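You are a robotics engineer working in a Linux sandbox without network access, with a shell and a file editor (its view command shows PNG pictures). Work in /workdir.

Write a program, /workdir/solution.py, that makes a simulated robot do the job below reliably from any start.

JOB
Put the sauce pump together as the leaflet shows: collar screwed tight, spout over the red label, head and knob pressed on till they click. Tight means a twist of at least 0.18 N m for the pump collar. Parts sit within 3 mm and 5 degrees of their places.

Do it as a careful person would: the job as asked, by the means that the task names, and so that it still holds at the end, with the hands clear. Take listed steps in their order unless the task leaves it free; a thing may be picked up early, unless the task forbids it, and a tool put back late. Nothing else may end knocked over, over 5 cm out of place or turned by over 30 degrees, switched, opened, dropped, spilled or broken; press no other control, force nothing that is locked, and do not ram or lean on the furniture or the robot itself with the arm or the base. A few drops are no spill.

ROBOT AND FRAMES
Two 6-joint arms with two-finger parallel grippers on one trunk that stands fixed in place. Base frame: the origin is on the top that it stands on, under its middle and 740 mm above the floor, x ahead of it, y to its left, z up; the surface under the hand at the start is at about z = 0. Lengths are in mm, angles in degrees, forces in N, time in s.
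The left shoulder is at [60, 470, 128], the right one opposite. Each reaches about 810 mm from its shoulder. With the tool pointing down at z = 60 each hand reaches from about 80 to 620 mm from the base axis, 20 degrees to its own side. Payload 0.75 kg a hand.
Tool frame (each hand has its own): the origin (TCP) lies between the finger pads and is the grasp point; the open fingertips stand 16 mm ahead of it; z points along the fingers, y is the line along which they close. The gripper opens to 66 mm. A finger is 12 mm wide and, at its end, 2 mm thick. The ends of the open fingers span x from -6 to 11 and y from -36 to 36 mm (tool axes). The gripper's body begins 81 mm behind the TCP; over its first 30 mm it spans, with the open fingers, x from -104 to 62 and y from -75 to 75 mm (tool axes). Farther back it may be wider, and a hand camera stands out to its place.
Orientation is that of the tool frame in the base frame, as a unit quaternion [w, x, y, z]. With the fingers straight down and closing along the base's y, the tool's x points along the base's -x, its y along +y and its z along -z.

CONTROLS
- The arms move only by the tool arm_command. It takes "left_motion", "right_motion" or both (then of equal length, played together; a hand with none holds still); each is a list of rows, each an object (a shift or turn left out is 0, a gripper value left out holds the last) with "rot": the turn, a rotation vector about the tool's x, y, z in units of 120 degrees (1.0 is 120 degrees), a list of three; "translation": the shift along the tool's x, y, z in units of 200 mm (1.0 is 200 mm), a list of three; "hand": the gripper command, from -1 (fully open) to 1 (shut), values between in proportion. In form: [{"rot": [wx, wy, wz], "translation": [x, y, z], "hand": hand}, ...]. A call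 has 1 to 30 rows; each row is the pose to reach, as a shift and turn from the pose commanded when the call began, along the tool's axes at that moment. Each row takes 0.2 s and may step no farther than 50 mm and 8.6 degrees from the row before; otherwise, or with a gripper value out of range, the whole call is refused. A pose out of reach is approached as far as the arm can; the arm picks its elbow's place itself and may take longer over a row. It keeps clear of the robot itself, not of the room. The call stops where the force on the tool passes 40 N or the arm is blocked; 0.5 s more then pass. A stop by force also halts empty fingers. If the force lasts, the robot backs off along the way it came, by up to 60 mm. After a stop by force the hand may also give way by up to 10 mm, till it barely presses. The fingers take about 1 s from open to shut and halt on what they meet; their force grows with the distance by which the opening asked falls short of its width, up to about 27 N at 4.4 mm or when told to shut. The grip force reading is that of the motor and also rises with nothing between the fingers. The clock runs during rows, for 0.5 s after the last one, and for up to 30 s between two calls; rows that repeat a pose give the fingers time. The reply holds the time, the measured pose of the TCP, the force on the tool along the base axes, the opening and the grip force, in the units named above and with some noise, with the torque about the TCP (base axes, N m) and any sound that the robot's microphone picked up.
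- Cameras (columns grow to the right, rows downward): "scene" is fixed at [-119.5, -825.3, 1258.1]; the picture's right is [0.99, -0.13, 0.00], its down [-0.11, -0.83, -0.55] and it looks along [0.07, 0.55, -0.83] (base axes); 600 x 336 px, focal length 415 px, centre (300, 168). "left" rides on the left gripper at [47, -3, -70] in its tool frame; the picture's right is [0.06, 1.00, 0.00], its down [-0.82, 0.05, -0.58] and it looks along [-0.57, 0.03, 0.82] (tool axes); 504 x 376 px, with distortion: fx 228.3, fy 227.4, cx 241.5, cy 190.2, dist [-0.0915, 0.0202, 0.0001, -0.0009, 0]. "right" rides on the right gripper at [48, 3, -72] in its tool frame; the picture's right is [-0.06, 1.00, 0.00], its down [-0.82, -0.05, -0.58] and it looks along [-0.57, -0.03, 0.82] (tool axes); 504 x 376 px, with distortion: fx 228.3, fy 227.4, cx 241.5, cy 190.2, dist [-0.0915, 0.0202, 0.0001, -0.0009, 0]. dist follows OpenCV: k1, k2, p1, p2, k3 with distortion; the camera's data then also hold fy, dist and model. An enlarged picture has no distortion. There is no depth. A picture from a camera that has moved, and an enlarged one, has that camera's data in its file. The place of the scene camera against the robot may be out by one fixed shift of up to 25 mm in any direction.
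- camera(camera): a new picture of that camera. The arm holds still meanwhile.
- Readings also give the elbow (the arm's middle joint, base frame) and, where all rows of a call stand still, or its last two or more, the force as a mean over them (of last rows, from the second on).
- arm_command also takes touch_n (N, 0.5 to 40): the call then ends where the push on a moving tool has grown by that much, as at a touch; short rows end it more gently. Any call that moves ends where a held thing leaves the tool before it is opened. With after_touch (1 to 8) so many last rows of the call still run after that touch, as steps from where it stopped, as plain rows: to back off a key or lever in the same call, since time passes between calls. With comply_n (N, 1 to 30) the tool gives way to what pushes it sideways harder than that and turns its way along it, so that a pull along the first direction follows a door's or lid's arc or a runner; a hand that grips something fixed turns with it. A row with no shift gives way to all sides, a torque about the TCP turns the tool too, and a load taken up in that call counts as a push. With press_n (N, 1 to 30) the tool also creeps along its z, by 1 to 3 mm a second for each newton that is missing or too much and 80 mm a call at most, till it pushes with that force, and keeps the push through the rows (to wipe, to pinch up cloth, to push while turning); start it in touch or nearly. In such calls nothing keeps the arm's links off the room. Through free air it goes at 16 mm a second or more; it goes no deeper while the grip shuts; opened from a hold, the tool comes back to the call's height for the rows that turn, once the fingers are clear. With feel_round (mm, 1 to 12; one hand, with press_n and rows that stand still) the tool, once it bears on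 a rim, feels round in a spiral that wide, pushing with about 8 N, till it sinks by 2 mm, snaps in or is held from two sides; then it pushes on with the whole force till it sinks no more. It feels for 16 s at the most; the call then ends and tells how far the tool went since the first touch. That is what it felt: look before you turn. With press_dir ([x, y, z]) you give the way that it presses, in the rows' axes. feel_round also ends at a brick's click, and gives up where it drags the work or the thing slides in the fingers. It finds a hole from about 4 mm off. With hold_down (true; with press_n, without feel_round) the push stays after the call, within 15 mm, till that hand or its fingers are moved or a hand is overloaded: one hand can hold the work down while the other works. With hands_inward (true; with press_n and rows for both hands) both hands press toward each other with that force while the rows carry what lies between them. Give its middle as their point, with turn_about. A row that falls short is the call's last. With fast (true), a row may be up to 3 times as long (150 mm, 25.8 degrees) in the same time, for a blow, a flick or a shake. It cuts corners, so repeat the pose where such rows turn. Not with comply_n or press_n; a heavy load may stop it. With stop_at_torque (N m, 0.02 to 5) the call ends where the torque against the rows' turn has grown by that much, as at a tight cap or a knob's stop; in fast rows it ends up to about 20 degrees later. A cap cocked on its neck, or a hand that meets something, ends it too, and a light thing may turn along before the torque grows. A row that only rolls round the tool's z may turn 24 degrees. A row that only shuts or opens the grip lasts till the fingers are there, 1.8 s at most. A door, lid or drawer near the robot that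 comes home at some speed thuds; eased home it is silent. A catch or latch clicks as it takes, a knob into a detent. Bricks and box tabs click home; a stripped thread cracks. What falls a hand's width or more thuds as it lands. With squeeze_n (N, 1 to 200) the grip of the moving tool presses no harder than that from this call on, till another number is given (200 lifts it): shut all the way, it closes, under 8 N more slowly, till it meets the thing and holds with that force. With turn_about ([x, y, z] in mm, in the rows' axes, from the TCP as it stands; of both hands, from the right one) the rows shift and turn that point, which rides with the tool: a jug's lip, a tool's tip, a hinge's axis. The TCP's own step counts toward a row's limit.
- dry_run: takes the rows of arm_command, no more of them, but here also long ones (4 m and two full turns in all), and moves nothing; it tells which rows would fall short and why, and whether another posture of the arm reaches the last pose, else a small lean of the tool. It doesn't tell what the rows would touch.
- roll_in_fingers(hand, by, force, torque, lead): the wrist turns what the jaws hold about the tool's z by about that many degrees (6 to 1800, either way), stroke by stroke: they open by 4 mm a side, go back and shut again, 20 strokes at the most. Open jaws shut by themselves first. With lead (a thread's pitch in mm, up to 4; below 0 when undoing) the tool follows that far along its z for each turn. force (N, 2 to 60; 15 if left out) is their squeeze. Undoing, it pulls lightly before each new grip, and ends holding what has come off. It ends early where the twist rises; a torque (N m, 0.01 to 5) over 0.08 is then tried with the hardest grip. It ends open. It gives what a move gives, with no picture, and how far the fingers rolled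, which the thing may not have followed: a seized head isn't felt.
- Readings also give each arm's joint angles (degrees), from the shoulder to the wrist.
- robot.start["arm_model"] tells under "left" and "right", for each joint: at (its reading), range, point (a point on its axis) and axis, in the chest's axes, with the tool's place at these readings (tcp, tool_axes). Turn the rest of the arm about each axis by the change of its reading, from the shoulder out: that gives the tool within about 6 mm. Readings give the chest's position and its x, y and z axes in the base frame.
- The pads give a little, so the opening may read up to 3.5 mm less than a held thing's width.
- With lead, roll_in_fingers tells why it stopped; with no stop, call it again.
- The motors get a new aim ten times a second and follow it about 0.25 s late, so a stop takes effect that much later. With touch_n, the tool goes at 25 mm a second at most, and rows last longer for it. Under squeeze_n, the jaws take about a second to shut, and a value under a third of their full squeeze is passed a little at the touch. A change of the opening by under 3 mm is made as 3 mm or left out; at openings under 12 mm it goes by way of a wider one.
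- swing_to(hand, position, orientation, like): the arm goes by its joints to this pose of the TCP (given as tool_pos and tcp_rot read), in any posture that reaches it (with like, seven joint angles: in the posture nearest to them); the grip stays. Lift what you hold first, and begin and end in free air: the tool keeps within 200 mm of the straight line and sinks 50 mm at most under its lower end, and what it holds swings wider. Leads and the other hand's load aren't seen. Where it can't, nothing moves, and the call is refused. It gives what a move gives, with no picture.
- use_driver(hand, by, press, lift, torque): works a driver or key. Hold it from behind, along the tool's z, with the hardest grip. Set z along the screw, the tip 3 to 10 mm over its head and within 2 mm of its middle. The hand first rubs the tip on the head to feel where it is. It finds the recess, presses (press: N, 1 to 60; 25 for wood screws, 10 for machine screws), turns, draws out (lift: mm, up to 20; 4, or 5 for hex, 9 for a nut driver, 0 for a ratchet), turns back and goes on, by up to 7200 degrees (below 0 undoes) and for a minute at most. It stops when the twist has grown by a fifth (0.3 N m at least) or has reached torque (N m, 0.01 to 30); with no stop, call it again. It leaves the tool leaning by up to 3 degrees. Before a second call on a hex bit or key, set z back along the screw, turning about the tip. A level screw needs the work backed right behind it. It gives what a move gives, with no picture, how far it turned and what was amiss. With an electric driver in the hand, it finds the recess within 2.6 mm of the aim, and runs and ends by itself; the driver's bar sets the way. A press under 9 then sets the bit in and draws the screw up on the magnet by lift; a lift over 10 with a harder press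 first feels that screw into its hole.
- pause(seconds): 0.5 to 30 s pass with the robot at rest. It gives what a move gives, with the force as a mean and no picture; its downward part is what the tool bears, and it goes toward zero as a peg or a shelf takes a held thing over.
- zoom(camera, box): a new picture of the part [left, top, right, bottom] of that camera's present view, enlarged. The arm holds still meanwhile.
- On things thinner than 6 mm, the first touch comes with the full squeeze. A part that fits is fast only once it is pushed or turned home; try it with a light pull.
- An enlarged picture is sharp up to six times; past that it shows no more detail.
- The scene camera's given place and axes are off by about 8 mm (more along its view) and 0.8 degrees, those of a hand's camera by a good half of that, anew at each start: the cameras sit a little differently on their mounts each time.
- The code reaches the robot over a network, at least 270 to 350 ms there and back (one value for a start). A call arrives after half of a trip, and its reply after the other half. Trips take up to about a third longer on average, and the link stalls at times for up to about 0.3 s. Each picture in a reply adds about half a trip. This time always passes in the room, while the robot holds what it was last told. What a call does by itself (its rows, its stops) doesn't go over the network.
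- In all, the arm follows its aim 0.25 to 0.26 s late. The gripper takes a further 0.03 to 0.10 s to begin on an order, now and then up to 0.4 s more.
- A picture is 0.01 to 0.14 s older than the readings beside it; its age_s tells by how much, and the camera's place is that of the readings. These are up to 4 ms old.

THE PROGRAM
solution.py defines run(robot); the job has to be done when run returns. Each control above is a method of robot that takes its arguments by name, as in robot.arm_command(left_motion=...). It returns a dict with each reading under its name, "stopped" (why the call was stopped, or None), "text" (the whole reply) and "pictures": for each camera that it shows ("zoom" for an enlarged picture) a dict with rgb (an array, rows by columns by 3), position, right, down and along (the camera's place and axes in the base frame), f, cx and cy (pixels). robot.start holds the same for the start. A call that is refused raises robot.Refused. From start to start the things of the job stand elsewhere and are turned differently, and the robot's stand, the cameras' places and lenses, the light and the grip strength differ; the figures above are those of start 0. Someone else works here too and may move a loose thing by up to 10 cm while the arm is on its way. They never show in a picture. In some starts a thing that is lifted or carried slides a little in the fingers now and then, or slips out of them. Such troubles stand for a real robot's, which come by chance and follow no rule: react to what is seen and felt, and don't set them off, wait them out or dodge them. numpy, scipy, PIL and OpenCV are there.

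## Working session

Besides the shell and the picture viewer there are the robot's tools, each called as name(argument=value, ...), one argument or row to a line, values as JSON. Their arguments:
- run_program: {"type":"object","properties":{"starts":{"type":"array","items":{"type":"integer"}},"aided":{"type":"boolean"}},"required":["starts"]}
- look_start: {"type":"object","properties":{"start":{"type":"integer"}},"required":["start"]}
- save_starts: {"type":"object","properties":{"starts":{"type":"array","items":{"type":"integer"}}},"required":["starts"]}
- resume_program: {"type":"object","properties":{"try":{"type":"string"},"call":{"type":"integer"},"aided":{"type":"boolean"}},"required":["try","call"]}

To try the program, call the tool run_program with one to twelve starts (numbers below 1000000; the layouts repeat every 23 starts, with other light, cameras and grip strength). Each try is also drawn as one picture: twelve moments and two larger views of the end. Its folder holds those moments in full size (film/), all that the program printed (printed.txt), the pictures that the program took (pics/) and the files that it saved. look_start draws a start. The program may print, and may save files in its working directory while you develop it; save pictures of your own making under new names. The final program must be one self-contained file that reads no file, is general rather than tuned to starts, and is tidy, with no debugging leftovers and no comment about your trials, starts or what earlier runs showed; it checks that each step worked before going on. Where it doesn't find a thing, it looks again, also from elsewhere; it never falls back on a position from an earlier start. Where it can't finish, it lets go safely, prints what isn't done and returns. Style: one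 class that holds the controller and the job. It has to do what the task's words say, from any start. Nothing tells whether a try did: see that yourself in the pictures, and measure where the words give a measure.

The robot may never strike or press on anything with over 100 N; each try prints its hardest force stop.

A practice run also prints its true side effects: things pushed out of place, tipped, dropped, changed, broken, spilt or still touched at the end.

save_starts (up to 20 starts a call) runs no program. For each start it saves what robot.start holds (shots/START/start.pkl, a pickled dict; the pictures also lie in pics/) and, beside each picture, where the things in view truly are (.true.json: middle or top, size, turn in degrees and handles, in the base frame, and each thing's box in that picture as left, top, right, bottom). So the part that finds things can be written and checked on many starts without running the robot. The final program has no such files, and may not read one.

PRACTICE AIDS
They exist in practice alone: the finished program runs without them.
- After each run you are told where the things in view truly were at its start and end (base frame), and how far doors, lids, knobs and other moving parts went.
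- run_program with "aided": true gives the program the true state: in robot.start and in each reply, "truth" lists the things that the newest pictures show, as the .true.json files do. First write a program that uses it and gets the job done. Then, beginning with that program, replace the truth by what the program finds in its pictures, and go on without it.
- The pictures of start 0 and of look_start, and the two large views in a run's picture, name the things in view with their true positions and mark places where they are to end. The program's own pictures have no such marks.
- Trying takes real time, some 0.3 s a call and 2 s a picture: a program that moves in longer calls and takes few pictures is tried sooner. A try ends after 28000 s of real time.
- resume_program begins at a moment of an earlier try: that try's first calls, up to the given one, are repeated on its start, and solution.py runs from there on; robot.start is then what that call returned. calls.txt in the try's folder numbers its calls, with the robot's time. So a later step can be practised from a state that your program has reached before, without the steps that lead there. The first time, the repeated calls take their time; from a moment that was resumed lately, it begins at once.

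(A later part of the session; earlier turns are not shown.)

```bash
        self.see(grip.hand, name, 4)
        return self.ease_of_taking(grip.hand, name, self.places[name] @ grip.pose, grip.gap) > 0.5 * grip.taking

    def take(self, name, grip):
        """Picks up a part over which the hand hovers."""
        hand, arm = grip.hand, self.arms[grip.hand]
        self.slide(hand, self.places[name] @ grip.pose @ shift(-25 * Z))
        self.see(hand, name, 1.5)
        self.set_gap(hand, grip.gap)
        T = self.places[name] @ grip.pose
        self.steer(hand, T @ shift(-25 * Z), 2)
        self.slide(hand, T, 5)
        self.steer(hand, T, 1.5 if grip.gap > grip.width + 10 else 2.5)
        print('at grip', gap_between(self.tool(hand), T), file=LOG)
        self.set_gap(hand, 0)
        print('gap', arm.gap, grip.width, self.reply[hand + '_gripper_force'], file=LOG)
        if not -4 < arm.gap - grip.width < 2:
            self.back_off(hand, grip.gap)
            raise Trouble(f'the fingers missed the {name}')
        arm.held, arm.hold = name, inv(self.tool(hand)) @ self.places.pop(name)
        arm.hold = shift(-Y * apply(arm.hold @ grip.pose, PAD)[1]) @ arm.hold
        self.slide(hand, shift(HOVER * Z) @ self.tool(hand))
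        self.see_hold(hand)

    def fetch(self, name):
        """Picks a part up with the hand that is to put it in, and tells that hand."""
        for _ in range(5):
            grip = self.choose_grip(name)
            if not grip:
                raise Trouble(f'no hand can take the {name} where it lies')
            print('grip', name, grip.hand, grip.kind, grip.gap, round(grip.worth, 2), file=LOG)
            if self.hover(name, grip):
                self.take(name, grip)
                return grip.hand
        raise Trouble(f'no grip on the {name} holds good')

    def offer(self, hand):
        """Brings the held part to just over its mate; tells the tool's pose with the part seated."""
        arm = self.arms[hand]
        name, thing = arm.held, PARTS[arm.held]
        rise = thing.entry - thing.seat
        spin = max(self.spins(name), key=lambda spin: self.ease_of_putting(hand, name, arm.hold, spin, arm.gap))

        def over(height):
            return shift(Z * height) @ self.seat(name) @ turn(Z * spin) @ inv(arm.hold)

        clear = max(rise, self.places[thing.mate][2, 3] + PARTS[thing.mate].hull[:, 2].max() - thing.seat) + 20
        self.go(hand, self.outlook(hand, thing.mate, over(clear)))
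        self.see_hold(hand)
        self.see_pump(hand, thing.mate)
        self.go(hand, over(clear))
        self.see_hold(hand)
        for _ in range(3):
            self.slide(hand, over(rise + 7))
            self.steer(hand, over(rise + 7))
            if self.see_hold(hand) < 1.2:
                break
        return over(0)

    def put(self, hand):
        """Puts the held part on its mate and lets go."""
        arm = self.arms[hand]
        name, thing = arm.held, PARTS[arm.held]
        T = self.offer(hand)
        rise, end = thing.entry - thing.seat, thing.loose - thing.seat
        lowest = self.depth_of_putting(hand, name, T, round(arm.gap) + 10) if name in SINKING else end
        bottom = lowest - 4 * (lowest == end and name not in ('ball', 'spring'))
        height = rise + 3
        while height > bottom:
            height = max(bottom, height - (6 if rise - height < 24 or height < lowest + 20 else 15))
            there = shift(Z * height) @ T
            self.slide(hand, there, 3, touching=True)
            for _ in range(3):
                if self.tool(hand)[2, 3] - T[2, 3] > 3 + max(height, lowest):
                    self.settle(hand, there, touching=True)
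            self.note2(hand, there, f'h{height:.0f}')
            if self.tool(hand)[2, 3] - T[2, 3] > 7 + max(height, lowest):
                self.slide(hand, shift(Z * (rise + 25)) @ T, 5, touching=True)
                raise Trouble(f'the {name} would not go in')
        self.slide(hand, self.tool(hand), touching=True)
        self.places[name], arm.held = shift(Z * end * (name in ('collar', 'head', 'knob'))) @ T @ arm.hold, None
        self.mounted.append(name)
        self.back_off(hand, arm.gap + (8 if name == 'ball' else 12))

    def press(self, name, depth):
        """Presses on a part with the fingertips, aiming up to so far below it. Tells whether it clicked."""
        height, gap = PARTS[name].face
        top = apply(self.places[name], Z * height)
        options = [(self.ease_at_pump(hand, T, gap) * (1 - abs(lean) / 60), hand, T)
                   for lean in LEANS[:5] for hand in HANDS for facing in range(0, 360, 30)
                   for T in [tool_pose(top, facing, lean) @ shift([-3.7 - 5 * np.sign(lean), 0, -16])]]
        worth, hand, T = max(options, key=lambda option: option[0])
        if worth <= 0:
            raise Trouble(f'no hand reaches the {name}')
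        self.go(hand, shift(35 * Z) @ T)
        self.set_gap(hand, OPENING)
        self.see_pump(hand, name)
        T = shift(apply(self.places[name], Z * height) - top) @ T
        self.set_gap(hand, gap)
        self.slide(hand, shift(6 * Z) @ T, 5)
        self.steer(hand, shift(6 * Z) @ T, 1.2)
        clicks = self.clicks
        for below in range(3, depth, 3):
            moved = self.glide(hand, shift(-below * Z) @ T, 3, touching=True)
            self.note2(hand, shift(-below * Z) @ T, f'press {below}')
            if not moved or self.clicks > clicks:
                break
        self.slide(hand, shift(30 * Z) @ T, 5, touching=True)
        return self.clicks > clicks

    def screw(self):
        """Screws the collar down, stroke by stroke, till it is tight."""
        hand, grip, stroke = self.plan_stroke('collar', 16 * Z, [0], OPENING, -360)
        print('screw', hand, stroke, angle_between(-Z, grip[:3, 2]), file=LOG)
        self.go(hand, shift(35 * Z) @ self.places['collar'] @ grip)
        self.set_gap(hand, OPENING)
        self.see_pump(hand, 'collar')
        start = shift(self.places['collar'][:3, 3]) @ turn(Z * heading(self.places['collar'][:3, 0]))
        self.slide(hand, start @ grip, 5)
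        count = int(-stroke / 50) + 1
        for turned in np.arange(0, 1500, -stroke):
            self.steer(hand, start @ grip, 1.2)
            self.set_gap(hand, 0)
            for angle in np.linspace(0, stroke, count + 1)[1:]:
                T = start @ shift(Z * (angle * PITCH / 360 - 3)) @ turn(Z * angle) @ grip
                free = self.swivel(hand, start[:3, 3], T, stroke / count, touching=True, stop_at_torque=0.25)
                self.note2(hand, T, f'a{angle:.0f} {turned - angle:.0f}')
                if not free:
                    self.back_off(hand, OPENING)
                    self.places['collar'][2, 3] = PARTS['collar'].seat
                    return
            start[2, 3] = max(start[2, 3] + stroke * PITCH / 360, PARTS['collar'].seat)
            self.set_gap(hand, OPENING)
            self.swivel(hand, start[:3, 3], start @ grip, -stroke)
        self.back_off(hand, OPENING)
        raise Trouble('the collar does not come tight')

    def point_spout(self):
        """Turns the head by its spout till that points over the label."""
        for _ in range(6):
            hand = self.look_closely('head', leans=(-20, 0))
            self.see_pump(hand, 'lid')
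            T = self.places['head']
            fit = self.examine(hand, 'head', T, spread_in(T, 0.7, [0.4, 0.4, 4], T))
            if fit.score < SURE:
                raise Trouble('the head is not where it was')
            start = self.places['head'] = shift([*fit.pose[:2, 3], T[2, 3]]) @ turn(Z * heading(fit.pose[:3, 0]))
            angle = wrap(heading(self.places['crock'][:3, 0]) - heading(start[:3, 0]))
            print('spout off', angle, file=LOG)
            if abs(angle) < 2:
                return
            hand, grip, stroke = self.plan_stroke('head', SPOUT, [90, -90], 30, angle)
            self.go(hand, shift(40 * Z) @ start @ grip)
            self.set_gap(hand, 30)
            self.slide(hand, start @ grip, 5)
            self.set_gap(hand, 0)
            self.places['head'] = start @ turn(Z * stroke)
            self.swivel(hand, start[:3, 3], self.places['head'] @ grip, stroke)
            self.steer(hand, self.places['head'] @ grip)
            self.back_off(hand, 30)
        raise Trouble('the spout would not stay over the label')
E
cat > src/q_job.py <<'E'

    # ------------------------------------------------------------ the job

    def inspect(self, name):
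        """Sees whether a part is on its mate; tells how far above its seat."""
        thing = PARTS[name]
        hand = self.look_closely(name, 3, (0, 20, 40))
        self.see_pump(hand, 'lid' if name != 'lid' else 'crock')
        T = self.places[name]
        fit = self.examine(hand, name, T, spread_in(T, [0.7, 0.7, 2], [0.5, 0.5, 2], T), spread_in(T, [3, 3, 6], 5, T))
        off = fit.pose[:3, 3] - self.seat(name)[:3, 3]
        print('inspect', name, off.round(1), round(angle_between(Z, fit.pose[:3, 2]), 1), file=LOG)
        if fit.score < SURE or norm(off[:2]) > 5 or angle_between(Z, fit.pose[:3, 2]) > 10:
            self.mounted.remove(name)
            self.places[name] = fit.pose
            raise Trouble(f'the {name} does not sit on the {thing.mate}', name if fit.belief < SURE else None)
        self.places[name] = shift([*self.seat(name)[:2, 3], fit.pose[2, 3]]) @ turn(Z * heading(fit.pose[:3, 0]))
        return off[2]

    def look_down_bore(self, name):
        hand = self.look_closely(name, leans=(-20,))
        self.see_pump(hand, 'cylinder')
        self.examine(hand, name, self.places[name], spread_of([0.7, 0.7, 2], 0))

    def finish(self, name):
        """Brings a part that is on its mate home, and makes sure of it."""
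        if name in ('ball', 'spring'):
            return self.look_down_bore(name)
        high = self.inspect(name)
        if name == 'collar':
            self.screw()
            high = self.inspect(name)
        elif name in ('head', 'knob'):
            if self.clicks < self.clicks_due(name):
                self.press(name, 33)
                self.places[name][2, 3] = PARTS[name].seat
                high = self.inspect(name)
            if self.clicks < self.clicks_due(name):
                raise Trouble(f'the {name} has not clicked')
        elif high > 2:
            self.press(name, 13)
            self.places[name][2, 3] = PARTS[name].seat
            high = self.inspect(name)
        if high > 3.5:
            raise Trouble(f'the {name} is not home')
        self.places[name][2, 3] = PARTS[name].seat
        if name in ('head', 'knob'):
            self.point_spout()

    def clicks_due(self, name):
        return 1 + (name == 'knob')

    def fit_in(self, name):
        """Does what is left to do for one part."""
        if name not in self.mounted:
            holders = [hand for hand, arm in self.arms.items() if arm.held == name]
            if not holders and name not in self.places:
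                self.find([name], self.last_seen.get(name, self.places['crock'][:3, 3]))
                if name not in self.places:
                    raise Trouble(f'the {name} is nowhere to be seen')
            self.put(holders[0] if holders else self.fetch(name))
        self.finish(name)

    def recover(self, trouble):
        """Brings the hands clear and what is known up to date after a step has gone wrong."""
        for hand, arm in self.arms.items():
            self.set_gap(hand, 0 if arm.held else arm.gap)
            if arm.held and arm.gap < 4:
                self.last_seen[arm.held], arm.held = self.tool(hand)[:3, 3], None
                self.set_gap(hand, OPENING)
        if trouble.lost in STEPS:
            self.last_seen[trouble.lost] = self.places.pop(trouble.lost)[:3, 3]

    def run(self):
        self.find_label(self.calibrate())
        self.find(STEPS, rounds=1)
        self.stage('found')
        for name in STEPS:
            for attempt in range(5):
                try:
                    self.fit_in(name)
                    self.stage(name)
                    break
                except Trouble as trouble:
                    print('TROUBLE', trouble, file=LOG)
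                    self.stage('trouble')
                    self.recover(trouble)
            else:
                print('Not done:', ', '.join(STEPS[STEPS.index(name):]))
                break
        for hand in HANDS:
            self.rest(hand)
E
python3 - <<'E'
p='/workdir/src/m_motion.py'; s=open(p).read()
s=s.replace("        self.mounted = []\n","        self.mounted = []\n        self.last_seen = {}\n").replace("PITCH = 3.0\n","PITCH = 3.0\nSINKING = ('cylinder', 'spring', 'piston')\n")
open(p,'w').write(s)
p='/workdir/src/o_planning.py'; s=open(p).read()
s=s.replace("if name not in SINKING and name != 'head' or grip.kind[1] > 30 or name in ('ball', 'head'):","if name not in SINKING or grip.kind[1] > 30:"); open(p,'w').write(s)
p='/workdir/src/e_arm.py'; s=open(p).read()
s=s.replace('''def finger_corners(''','''@functools.lru_cache(maxsize=None)
def grip_pose(azimuth, lean, height, shallow):
    """The tool's pose, in a part's axes, with its pads on the part's axis at a height."""
    return tool_pose(Z * height, azimuth, lean) @ shift(-PAD - Z * shallow)


def finger_corners('''); open(p,'w').write(s)
p='/workdir/dev/dbg.py'; s=open(p).read()
s=s[:s.index("def cheat")].replace("'note2','tiles'","'note2','stage','tiles'").replace("'%.2f'%fit.score,fit.count","'%.2f/%.2f'%(fit.score,fit.belief),fit.count")
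s+='''
def harness(robot,state=None,keep=0,fn=None):
    import traceback
    robot=Spy(robot); J=load_state(robot,state) if state else PumpJob(robot); watch(J); J.keep=keep
    if state: J.take_in(dict(robot.start,text=''))
    def stage(tag):
        P('cpu %.0f'%time.process_time()); dump_state(J,f'{robot.n}_{tag}')
        if tag in TRUE: tr(J,tag,'crock')
        if tag=='found' and robot.truth:
            off=J.places['crock'][:3,3]-robot.pose('crock')[:3,3]; P('off',off,'yaw',wrap(heading(J.places['crock'][:3,0])-robot.truth[TRUE['crock']]['yaw']))
            for n in ('board',*STEPS):
                t=robot.truth.get(TRUE[n])
                if t: P('  ERR',n,t['centre'],t['tilt'],(apply(J.places[n],PARTS[n].middle)-t['centre']-off).round(1) if n in J.places else None, round(angle_between(Z,J.places[n][:3,2])) if n in J.places else '')
    J.stage=stage
    try: (fn or PumpJob.run)(J); P('END')
    except Exception: P('CRASH',traceback.format_exc()[-1500:]); dump_state(J,'crash')
'''
open(p,'w').write(s)
E
cat > tmp/xa.py <<'E'
def run(robot): harness(robot,keep=1)
E
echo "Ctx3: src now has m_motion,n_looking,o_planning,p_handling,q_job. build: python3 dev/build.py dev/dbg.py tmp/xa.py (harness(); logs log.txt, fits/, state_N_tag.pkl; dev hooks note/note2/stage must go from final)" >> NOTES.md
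python3 dev/build.py dev/dbg.py tmp/xa.py; cat > tmp/d3.py <<'E'
exec(open('/workdir/dev/lib.py').read()); import time
for path,name in (('runs/020_start13/state_ball.pkl','spring'),('runs/020_start5/state_spring.pkl','piston'),('runs/020_start5/state_spring.pkl','head'),('runs/020_start13/state_ball.pkl','head'),('runs/020_start13/state_ball.pkl','knob')):
    J=offline(path); J.mounted=J.done[1:]; t=time.time()
    if name in('head','knob'): J.places['piston']=shift(J.places['crock'][:3,3]+115*Z); J.mounted=[*STEPS[:5]]
    if name=='knob': J.places['head']=shift(J.places['crock'][:3,3]+188*Z); J.mounted+=['head']
    g=J.choose_grip(name); print(name,g and (g.hand,g.kind,g.azimuth,g.gap,g.taking,g.worth),time.time()-t)
E
python3 tmp/d3.py
```

```text
1809 lines
spring ('right', (45, 54, 0), 180, 44, np.float64(0.9503357681255308), np.float64(0.6861844374281358)) 0.1402895450592041
piston ('left', (-90, 54, 3.5), 15, 34, np.float64(0.9344426265783974), np.float64(0.33127745216083243)) 0.5822467803955078
head ('left', (-75, 6, 0), 0, 48, np.float64(0.9669320980666749), np.float64(0.5061598370044118)) 0.47731900215148926
head ('left', (60, 6, 0), 195, 48, np.float64(0.9883835229761146), np.float64(0.567874669531673)) 0.31975698471069336
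knob ('right', (15, 10, 0), 0, 58, np.float64(0.9371624727162087), np.float64(0.85883131977719)) 0.3519420623779297
```

```bash
cd /workdir; ls; ls runs; wc -l src/*.py
```

```text
dev
pics
runs
shots
solution.py
src
start0
tmp
tools_mont.py
002_start1
004_start0
005_start12
006_start12
007_start13
008_start16
008_start3
009_start13
009_start3
010_start5
011_start5
012_start5
013_start3
014_start12
014_start6
015_start0
015_start13
015_start20
015_start25
016_start6
017_start6
018_start6
019_start6
020_start12
020_start13
020_start5
020_start6
   83 src/a_geometry.py
  213 src/b_shapes.py
   76 src/c_parts.py
  252 src/d_vision.py
  142 src/e_arm.py
  221 src/m_motion.py
  342 src/n_looking.py
  123 src/o_planning.py
  202 src/p_handling.py
   92 src/q_job.py
 1746 total
```

```bash
cd /workdir; cat src/a_geometry.py src/b_shapes.py src/c_parts.py
```

```text
"""Puts the sauce pump together as its leaflet shows.

Every part is known by its shape. It is found by fitting that shape's edges to the pictures,
picked up, measured again in the fingers, and steered to its seat by the hand's camera.
Lengths are in mm and angles in degrees; a pose is a 4 x 4 matrix in the base frame.
"""
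import functools
import itertools
import re
from types import SimpleNamespace

import cv2
import numpy as np
from numpy.linalg import inv, norm
from scipy.optimize import least_squares
from scipy.spatial import ConvexHull
from scipy.spatial.distance import cdist
from scipy.spatial.transform import Rotation

# ---------------------------------------------------------------- poses

X, Y, Z = np.eye(3)


def unit(v):
    return np.asarray(v, float) / max(norm(v), 1e-9)


def wrap(angle):
    return (angle + 180) % 360 - 180


def heading(v):
    return np.degrees(np.arctan2(v[1], v[0]))


def angle_between(a, b):
    return np.degrees(np.arctan2(norm(np.cross(a, b)), np.dot(a, b)))


def turn(rotvec):
    """The pose that turns by a rotation vector."""
    T = np.eye(4)
    T[:3, :3] = cv2.Rodrigues(np.radians(np.asarray(rotvec, float)))[0]
    return T


def shift(v):
    T = np.eye(4)
    T[:3, 3] = v
    return T


def rotvec_of(T):
    return Rotation.from_matrix(T[:3, :3]).as_rotvec(degrees=True)


def apply(T, points):
    return np.asarray(points, float) @ T[:3, :3].T + T[:3, 3]


def swing(a, b):
    """The least turn that takes direction a to direction b."""
    axis = np.cross(a, b)
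    if norm(axis) < 1e-6:
        axis = np.cross(a, [0.6, 0.8, 0.01])
    return turn(unit(axis) * angle_between(a, b))


def nudged(T, step, about=None):
    """T shifted by step[:3] and turned by step[3:], in base axes, about a point (its origin)."""
    about = T[:3, 3] if about is None else about
    return shift(about + step[:3]) @ turn(step[3:]) @ shift(-about) @ T


def gap_between(A, B):
    """The step that nudges pose A into pose B."""
    return np.r_[B[:3, 3] - A[:3, 3], rotvec_of(B @ inv(A))]


def blend(A, B, share):
    return nudged(A, gap_between(A, B) * share)


# ---------------------------------------------------------------- shapes

RASTER = 0.1


def solid(profile, core=(0, 0), frame=None, drawn=None):
    """A profile of (radius, height, crease) swept round an axis, or round a rectangular core.

    The profile runs up the outside and down the inside; crease tells how well an edge shows
    where it is not an outline. A piece that is drawn by a function of its own hides nothing."""
    profile = np.array([(*p, 0)[:3] for p in profile], float)
    low = profile[:, 1].min()
    cells = np.round((profile[:, :2] - [0, low]) / RASTER).astype(np.int32) + [3, 3]
    cells[profile[:, 0] == 0, 0] = 0
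    mask = np.zeros(cells.max(0)[::-1] + 4, np.uint8)
    cv2.fillPoly(mask, [cells], 1)
    frame = np.eye(4) if frame is None else frame
    half = (profile[:, 1].max() - low) / 2
    piece = SimpleNamespace(profile=profile, core=np.array(core, float), low=low, frame=frame, drawn=drawn,
                            middle=apply(frame, Z * (low + half)),
                            radius=np.hypot(half, norm(core) + profile[:, 0].max()),
                            mask=cv2.erode(mask, np.ones((5, 5), np.uint8)) > 0)
    piece.points = points_on(piece)
    return piece


def tube(a, b, radius, crease=0):
    a, b = np.array(a, float), np.array(b, float)
    length = norm(b - a)
    return solid([(0, 0), (radius, 0), (radius, length, crease), (0, length)],
                 frame=shift(a) @ swing(Z, unit(b - a)))


def curve_rows(points, weight):
    along = np.gradient(points, axis=0)
    return np.c_[points, along / norm(along, axis=1, keepdims=True), np.broadcast_to(weight, len(points))]


def coil(radius, wire, pitch, length):
    """A spring of nine turns. Its edges are its wire's and its outline; any just beyond count against it."""
    outer = radius + wire
    profile = [(0, 0), (outer, 0), (outer, length), (0, length)]
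    outline = solid([(0, wire), (outer, wire, 1), (outer, length - wire, 1), (0, length - wire)])
    beyond = solid([(0, -6), (outer + 0.5, -6), (outer + 2.5, -4), (outer + 2.5, length + 4),
                    (outer + 0.5, length + 6), (0, length + 6)])

    def drawn(eye, spacing):
        turns = np.linspace(-4.5, 4.5, int(18 * np.pi * radius / max(2 * spacing, 1.5)))
        heights = length / 2 + np.clip(turns * pitch, wire - length / 2, length / 2 - wire)
        points = np.c_[radius * np.cos(2 * np.pi * turns), radius * np.sin(2 * np.pi * turns), heights]
        side = np.cross(np.gradient(points, axis=0), points - eye)
        side *= wire / norm(side, axis=1, keepdims=True)
        sideways = norm(unit(eye - Z * length / 2)[:2]) ** 2
        weight = np.where(points[:, :2] @ eye[:2] > 0, 1, 0.5) * sideways
        return np.vstack([curve_rows(points + way * side, weight) for way in (-1, 1)]
                         + [piece_edges(piece, eye, spacing) * np.r_[np.ones(6), worth]
                            for piece, worth in ((outline, 1 - 0.6 * sideways), (beyond, -0.6))])
    return solid(profile, drawn=drawn)


def mirror_ball(radius):
    """A polished ball; the horizon that it mirrors shows better than its outline."""
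    def drawn(eye, spacing):
        level = np.pad(rim_path(np.zeros(2), radius, spacing)[1], ((0, 0), (0, 1)))
        toward = unit(eye - Z * radius)
        horizon = level + toward
        horizon /= norm(horizon, axis=1, keepdims=True)
        return np.vstack([curve_rows(radius * (Z + horizon), 1),
                          curve_rows(radius * (Z + apply(swing(Z, toward), level)), 0.6)])
    return solid(radius * np.array([(0, 0), (0.7, 0.3), (1, 1), (0.7, 1.7), (0, 2)]), drawn=drawn)


def block(corners, crease=0):
    """The convex body round these corners."""
    corners = np.array(corners, float)
    hull = ConvexHull(corners)
    seams = [(corners[np.delete(hull.simplices[a], k)], a, b)
             for a, beside in enumerate(hull.neighbors) for k, b in enumerate(beside)
             if a < b and hull.equations[a, :3] @ hull.equations[b, :3] < 0.99]
    middle = corners.mean(0)
    return SimpleNamespace(profile=None, drawn=None, faces=hull.equations, seams=seams, crease=crease,
                           middle=middle, radius=norm(corners - middle, axis=1).max())


def placed(shape, T):
    """A shape of swept pieces, moved to pose T."""
    return [SimpleNamespace(**{**vars(piece), 'frame': T @ piece.frame, 'middle': apply(T, piece.middle)})
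            for piece in shape]


def within(piece, points):
    """Which of these points, in the part's axes, lie inside the piece."""
    p = apply(inv(piece.frame), points)
    out = np.maximum(np.abs(p[..., :2]) - piece.core, 0)
    rows, columns = piece.mask.shape
    i = np.clip((p[..., 2] - piece.low) / RASTER + 3.5, 0, rows - 1).astype(int)
    j = np.clip(np.hypot(out[..., 0], out[..., 1]) / RASTER + 3.5, 0, columns - 1).astype(int)
    return piece.mask[i, j]


def hidden(piece, points, eye):
    """Which of these points, in the part's axes, the piece hides from the eye."""
    if piece.drawn:
        return np.zeros(len(points), bool)
    if piece.profile is None:
        here, there = (p @ piece.faces[:, :3].T + piece.faces[:, 3] + 0.1 for p in (points, eye))
        cuts = here / np.where(here == there, 1e-9, here - there)
        return (np.where(here > 0, np.where(there > 0, 2, cuts), 0).max(1)
                < np.where((here <= 0) & (there > 0), cuts, 1).min(1))
    to_piece = inv(piece.frame)
    p, e = apply(to_piece, points), apply(to_piece, eye)
    reach = piece.core + piece.profile[:, 0].max()
    box = np.array([[*-reach, piece.low], [*reach, piece.profile[:, 1].max()]])
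    with np.errstate(divide='ignore', invalid='ignore'):
        cuts = (box[:, None] - p) / (e - p)
    enter, leave = np.maximum(cuts.min(0).max(1), 0), np.minimum(cuts.max(0).min(1), 1)
    crossing = np.flatnonzero(leave > enter)
    result = np.zeros(len(p), bool)
    shares = enter[crossing, None] + (leave - enter)[crossing, None] * np.linspace(0, 1, 48) ** 1.5
    rays = points[crossing, None] + shares[..., None] * (eye - points[crossing])[:, None]
    result[crossing] = within(piece, rays).any(1)
    return result


def rim_path(core, radius, spacing):
    """Points round a rim, with their outward directions."""
    count = 4 * max(3, int(np.pi * radius / 2 / spacing))
    azimuth = (np.arange(count) + 0.5) * 2 * np.pi / count
    outward = [np.c_[np.cos(azimuth), np.sin(azimuth)]]
    centres = [np.sign(outward[0]) * core]
    for axis, side in itertools.product((0, 1), (-1, 1)):
        count = int(2 * core[axis] / spacing)
        centre, way = np.zeros((2, count, 2))
        centre[:, axis] = np.linspace(-core[axis], core[axis], count)
        centre[:, 1 - axis], way[:, 1 - axis] = side * core[1 - axis], side
        centres.append(centre)
        outward.append(way)
    outward = np.vstack(outward)
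    return np.vstack(centres) + radius * outward, outward


def block_edges(piece, eye, spacing):
    facing = piece.faces[:, :3] @ eye + piece.faces[:, 3] > 0
    rows = [np.zeros((0, 7))]
    for (start, end), a, b in piece.seams:
        weight = 1 if facing[a] != facing[b] else piece.crease * facing[a]
        count = int(norm(end - start) / spacing + 0.5) * (weight > 0)
        rows.append(np.c_[start + np.outer((np.arange(count) + 0.5) / max(count, 1), end - start),
                          np.tile([*unit(end - start), weight], (count, 1))])
    return np.vstack(rows)


def piece_edges(piece, eye, spacing):
    """Rows of point, direction and weight for the outlines and creases that face the eye."""
    if piece.drawn:
        return piece.drawn(eye, spacing)
    if piece.profile is None:
        return block_edges(piece, eye, spacing)
    eye = apply(inv(piece.frame), eye)
    corners = piece.profile[:, :2]
    runs = np.roll(corners, -1, 0) - corners
    normals = np.c_[runs[:, 1], -runs[:, 0]] / np.maximum(norm(runs, axis=1), 1e-9)[:, None]
    rows = [np.zeros((0, 7))]
    for k, (r, z, crease) in enumerate(piece.profile):
        if r > 0:
            flat, out = rim_path(piece.core, r, spacing)
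            toward = ((eye[:2] - flat) * out).sum(1)
            before, after = (n[0] * toward + n[1] * (eye[2] - z) > 0 for n in normals[[k - 1, k]])
            weight = np.where(before != after, 1.0, crease * (before & after))
            height = np.full(len(flat), z)
            rows.append(np.c_[flat, height, -out[:, 1], out[:, 0], 0 * height, weight][weight > 0])
        count = int(norm(runs[k]) / spacing + 0.5)
        if normals[k, 0] < 0.05 or not count:
            continue
        radii, heights = (corners[k] + np.outer((np.arange(count) + 0.5) / count, runs[k])).T
        quarters = list(itertools.product((-1, 1), (-1, 1))) if piece.core.any() else [(0, 0)]
        for quarter, side in itertools.product(quarters, (-1, 1)):
            centre = piece.core * quarter
            away = eye[:2] - centre
            cosine = (r - normals[k, 1] / normals[k, 0] * (eye[2] - z)) / max(norm(away), 1e-6)
            if abs(cosine) < 1:
                azimuth = np.radians(heading(away)) + side * np.arccos(cosine)
                out = np.array([np.cos(azimuth), np.sin(azimuth)])
                if (out * quarter >= 0).all():
                    along = np.tile([*unit(np.r_[runs[k, 0] * out, runs[k, 1]]), 1], (count, 1))
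                    rows.append(np.c_[centre + np.outer(radii, out), heights, along])
    rows = np.vstack(rows)
    return np.c_[apply(piece.frame, rows[:, :3]), rows[:, 3:6] @ piece.frame[:3, :3].T, rows[:, 6]]


def distance_to(piece, points):
    """How far these points, in the part's axes, are outside the piece."""
    if piece.profile is None:
        return (points @ piece.faces[:, :3].T + piece.faces[:, 3]).max(1)
    p = apply(inv(piece.frame), points)
    flat = np.c_[norm(np.maximum(np.abs(p[:, :2]) - piece.core, 0), axis=1), p[:, 2]]
    corners = piece.profile[:, :2]
    runs = np.roll(corners, -1, 0) - corners
    offsets = flat[:, None] - corners
    shares = np.clip((offsets * runs).sum(2) / np.maximum((runs ** 2).sum(1), 1e-9), 0, 1)
    return norm(offsets - shares[..., None] * runs, axis=2).min(1) * np.where(within(piece, points), -1, 1)


def points_on(piece):
    """Points on a swept piece's rims and walls, in the part's axes."""
    corners = piece.profile[:, :2]
    spots = np.vstack([corners, (corners[1:] + corners[:-1]) / 2])
    rims = [np.pad(rim_path(piece.core, r, 20)[0], ((0, 0), (0, 1)), constant_values=z)
            for r, z in spots[np.unique(np.round(spots / 3), axis=0, return_index=True)[1]]]
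    return apply(piece.frame, np.vstack(rims))


# ---------------------------------------------------------------- the things on the table

BLUE, RED, YELLOW, BLACK, PALE = range(5)
GREYS = (PALE, BLACK)
BOARD = 8.0


def part(shape, colours, share=0.7, period=0, lying=(), holds=(), phases=(0,), seat=0, **details):
    """A thing with its origin at the middle of its foot.

    share of it has one of the colours; it looks the same after a turn by period degrees (0: any);
    lying lists the directions in it that point up when it lies; holds are its round places for
    the fingers, best first, as (height, width)."""
    hull = np.vstack([piece.points for piece in shape])
    middle = (hull.min(0) + hull.max(0)) / 2
    rests = [swing(up, Z) @ shift(-middle) for up in (Z, *lying)]
    rests = [shift(-Z * apply(T, hull)[:, 2].min()) @ T for T in rests]
    return SimpleNamespace(shape=shape, colours=colours, share=share, period=period, rests=rests, holds=holds,
                           phases=phases, hull=hull, middle=middle, radius=norm(hull - middle, axis=1).max(),
                           **{'seat': seat, 'loose': seat, **details})


def socket(x, y, outer, inner, height):
    return solid([(inner, BOARD), (outer, BOARD, 0.3), (outer, height, 0.5), (inner, height, 0.5)],
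                 frame=shift([x, y, 0]))


MAT = solid([(0, 0), (12, 0), (12, BOARD, 0.5), (0, BOARD)], (88, 103))
# A part goes on its mate. Over the table, its foot is at the height entry when they meet, at loose when
# it is let go, and at seat in the end. face gives the height and the gap at which fingertips press on it.
PARTS = {
    'mat': part([MAT], [BLUE], period=180),
    'board': part([MAT, socket(60, 70, 19.6, 16.8, 53), socket(0, 70, 15.8, 13.5, 26),
                   socket(-62, 70, 8.2, 6.9, 30), socket(-62, -72, 7, 4, 17)], [BLUE], period=360),
    'crock': part([solid([(0, 0), (12, 0), (15.2, 3.5), (16, 119.6), (15.6, 120), (11, 120, 0.3),
                          (10.6, 119.6, 0.3), (9.6, 6), (0, 6)], (59, 40))], [PALE], period=180),
    'lid': part([solid([(0, 8), (18.3, 8), (18.3, 11, 0.7), (0, 11)], (58.7, 39.7)),
                 solid([(16.5, 11), (21.9, 11, 0.3), (22.3, 27, 0.3), (20.4, 29, 0.5), (18, 29, 0.5), (16.5, 27.2, 0.7)]),
                 solid([(0, 0), (7, 0), (9.5, 8), (0, 8)], (59, 40))],
                GREYS, 0.5, 180, holds=[(21, 44)], mate='crock', entry=120, seat=112, face=(29, 37)),
    'cylinder': part([solid([(0, 0), (7, 0), (16, 14), (16, 118), (19.5, 118, 0.3), (19.5, 128, 0.5),
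                             (15, 128, 0.3), (13, 126, 0.7), (13, 30), (9, 30), (9, 14), (0, 11)])],
                     GREYS, lying=[X + 0.03 * Z], holds=[(127, 39), (124, 39), (104, 32), (88, 32), (64, 32)], mate='lid', entry=141, seat=23, face=(128, 32)),
    'ball': part([mirror_ball(7.5)], GREYS, 0.4, holds=[(10, 15)], mate='cylinder', entry=151, seat=34.5, loose=149.5),
    'spring': part([coil(11, 0.85, 7.6, 62)], GREYS, 0.3, lying=[X], holds=[(54, 24), (44, 24), (34, 24)], phases=(0, 90, 180, 270),
                   mate='cylinder', entry=151, seat=59, loose=108),
    'piston': part([solid([(0, 0), (8, 0), (12.6, 6.8), (12.6, 24.5, 0.5), (7, 24.5, 0.2), (7, 73.5, 0.3),
                           (5.3, 73.5), (5.3, 83.5, 0.2), (3.6, 86, 0.3), (0, 86)])],
                   GREYS, lying=[X - 0.12 * Z], holds=[(64, 14), (54, 14), (44, 14), (16, 25)], mate='cylinder', entry=151, seat=115, face=(86, 0)),
    'collar': part([solid([(23.5, 0), (27, 0), (27, 24.4), (25.6, 26, 0.5), (7.6, 26, 0.7), (7.6, 22.4), (23.5, 22.4)])],
                   [BLACK], holds=[(15, 54), (22, 54)], mate='piston', entry=179, seat=129, loose=137),
    'ring': part([solid([(7.5, 0), (14, 0), (14, 14, 0.7), (9, 14, 0.3), (7.5, 12.6, 0.7)])],
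                 [YELLOW], holds=[(10.5, 28), (14, 28)], mate='piston', entry=201, seat=155, face=(14, 20)),
    'head': part([solid([(5.5, 0, 0.3), (14, 0, 0.3), (14, 29, 0.3), (5, 29), (5, 37), (3.5, 39, 0.2), (0, 39),
                         (0, 13), (5.5, 13)]),
                  tube([0, -13, 20.2], [0, -67, 17.5], 4.8), tube([0, -65, 18.6], [0, -71.5, 6.3], 4.8)],
                 GREYS, period=360, lying=[0.13 * Y + X, 0.13 * Y - X], holds=[(18, 28), (6, 28), (38.5, 10), (41, 10)],
                 mate='piston', entry=201, seat=188.5, loose=194, face=(29, 17)),
    'knob': part([solid([(0, 0), (19.1, 0), (19.1, 13, 0.3), (13, 18, 0.3), (0, 18)])],
                 [RED], holds=[(10, 38), (14, 38)], mate='head', entry=227.5, seat=217.5, loose=221, face=(18, 12)),
}
BASES = ('board', 'mat', 'crock')
STEPS = tuple(name for name in PARTS if name not in BASES)
# The robot's pole and the feet of its arms; behind the pole is the space where the leaflet stands.
ROBOT = [solid([(0, 0), (50, 0), (50, 48), (42, 50), (42, 105), (0, 105)]), tube(0 * Z, 600 * Z, 22)]
for foot in (shift([60, -470, 0]), shift([60, 470, 0])):
    ROBOT += [solid([(0, 0), (104, 0), (104, 20), (0, 20)], frame=foot),
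              solid([(0, 0), (74, 0), (66, 90), (55, 160), (0, 160)], frame=foot),
              solid([(0, 0), (20, 0), (20, 45), (0, 45)], (35, 35), foot @ shift([-115, 0, 0]))]
FIXTURES = ROBOT + [solid([(0, 0), (20, 0), (20, 420), (0, 420)], (300, 100), turn(Z * 45) @ shift([-200, 215, 0]))]


def on_table(points):
    """Whether these points lie over the part of the table, askew to the robot, that it works on."""
    along, across = points[..., 0] + points[..., 1], points[..., 0] - points[..., 1]
    return (np.abs(across) < 560) & (-720 < along) & (along < 1000)
```

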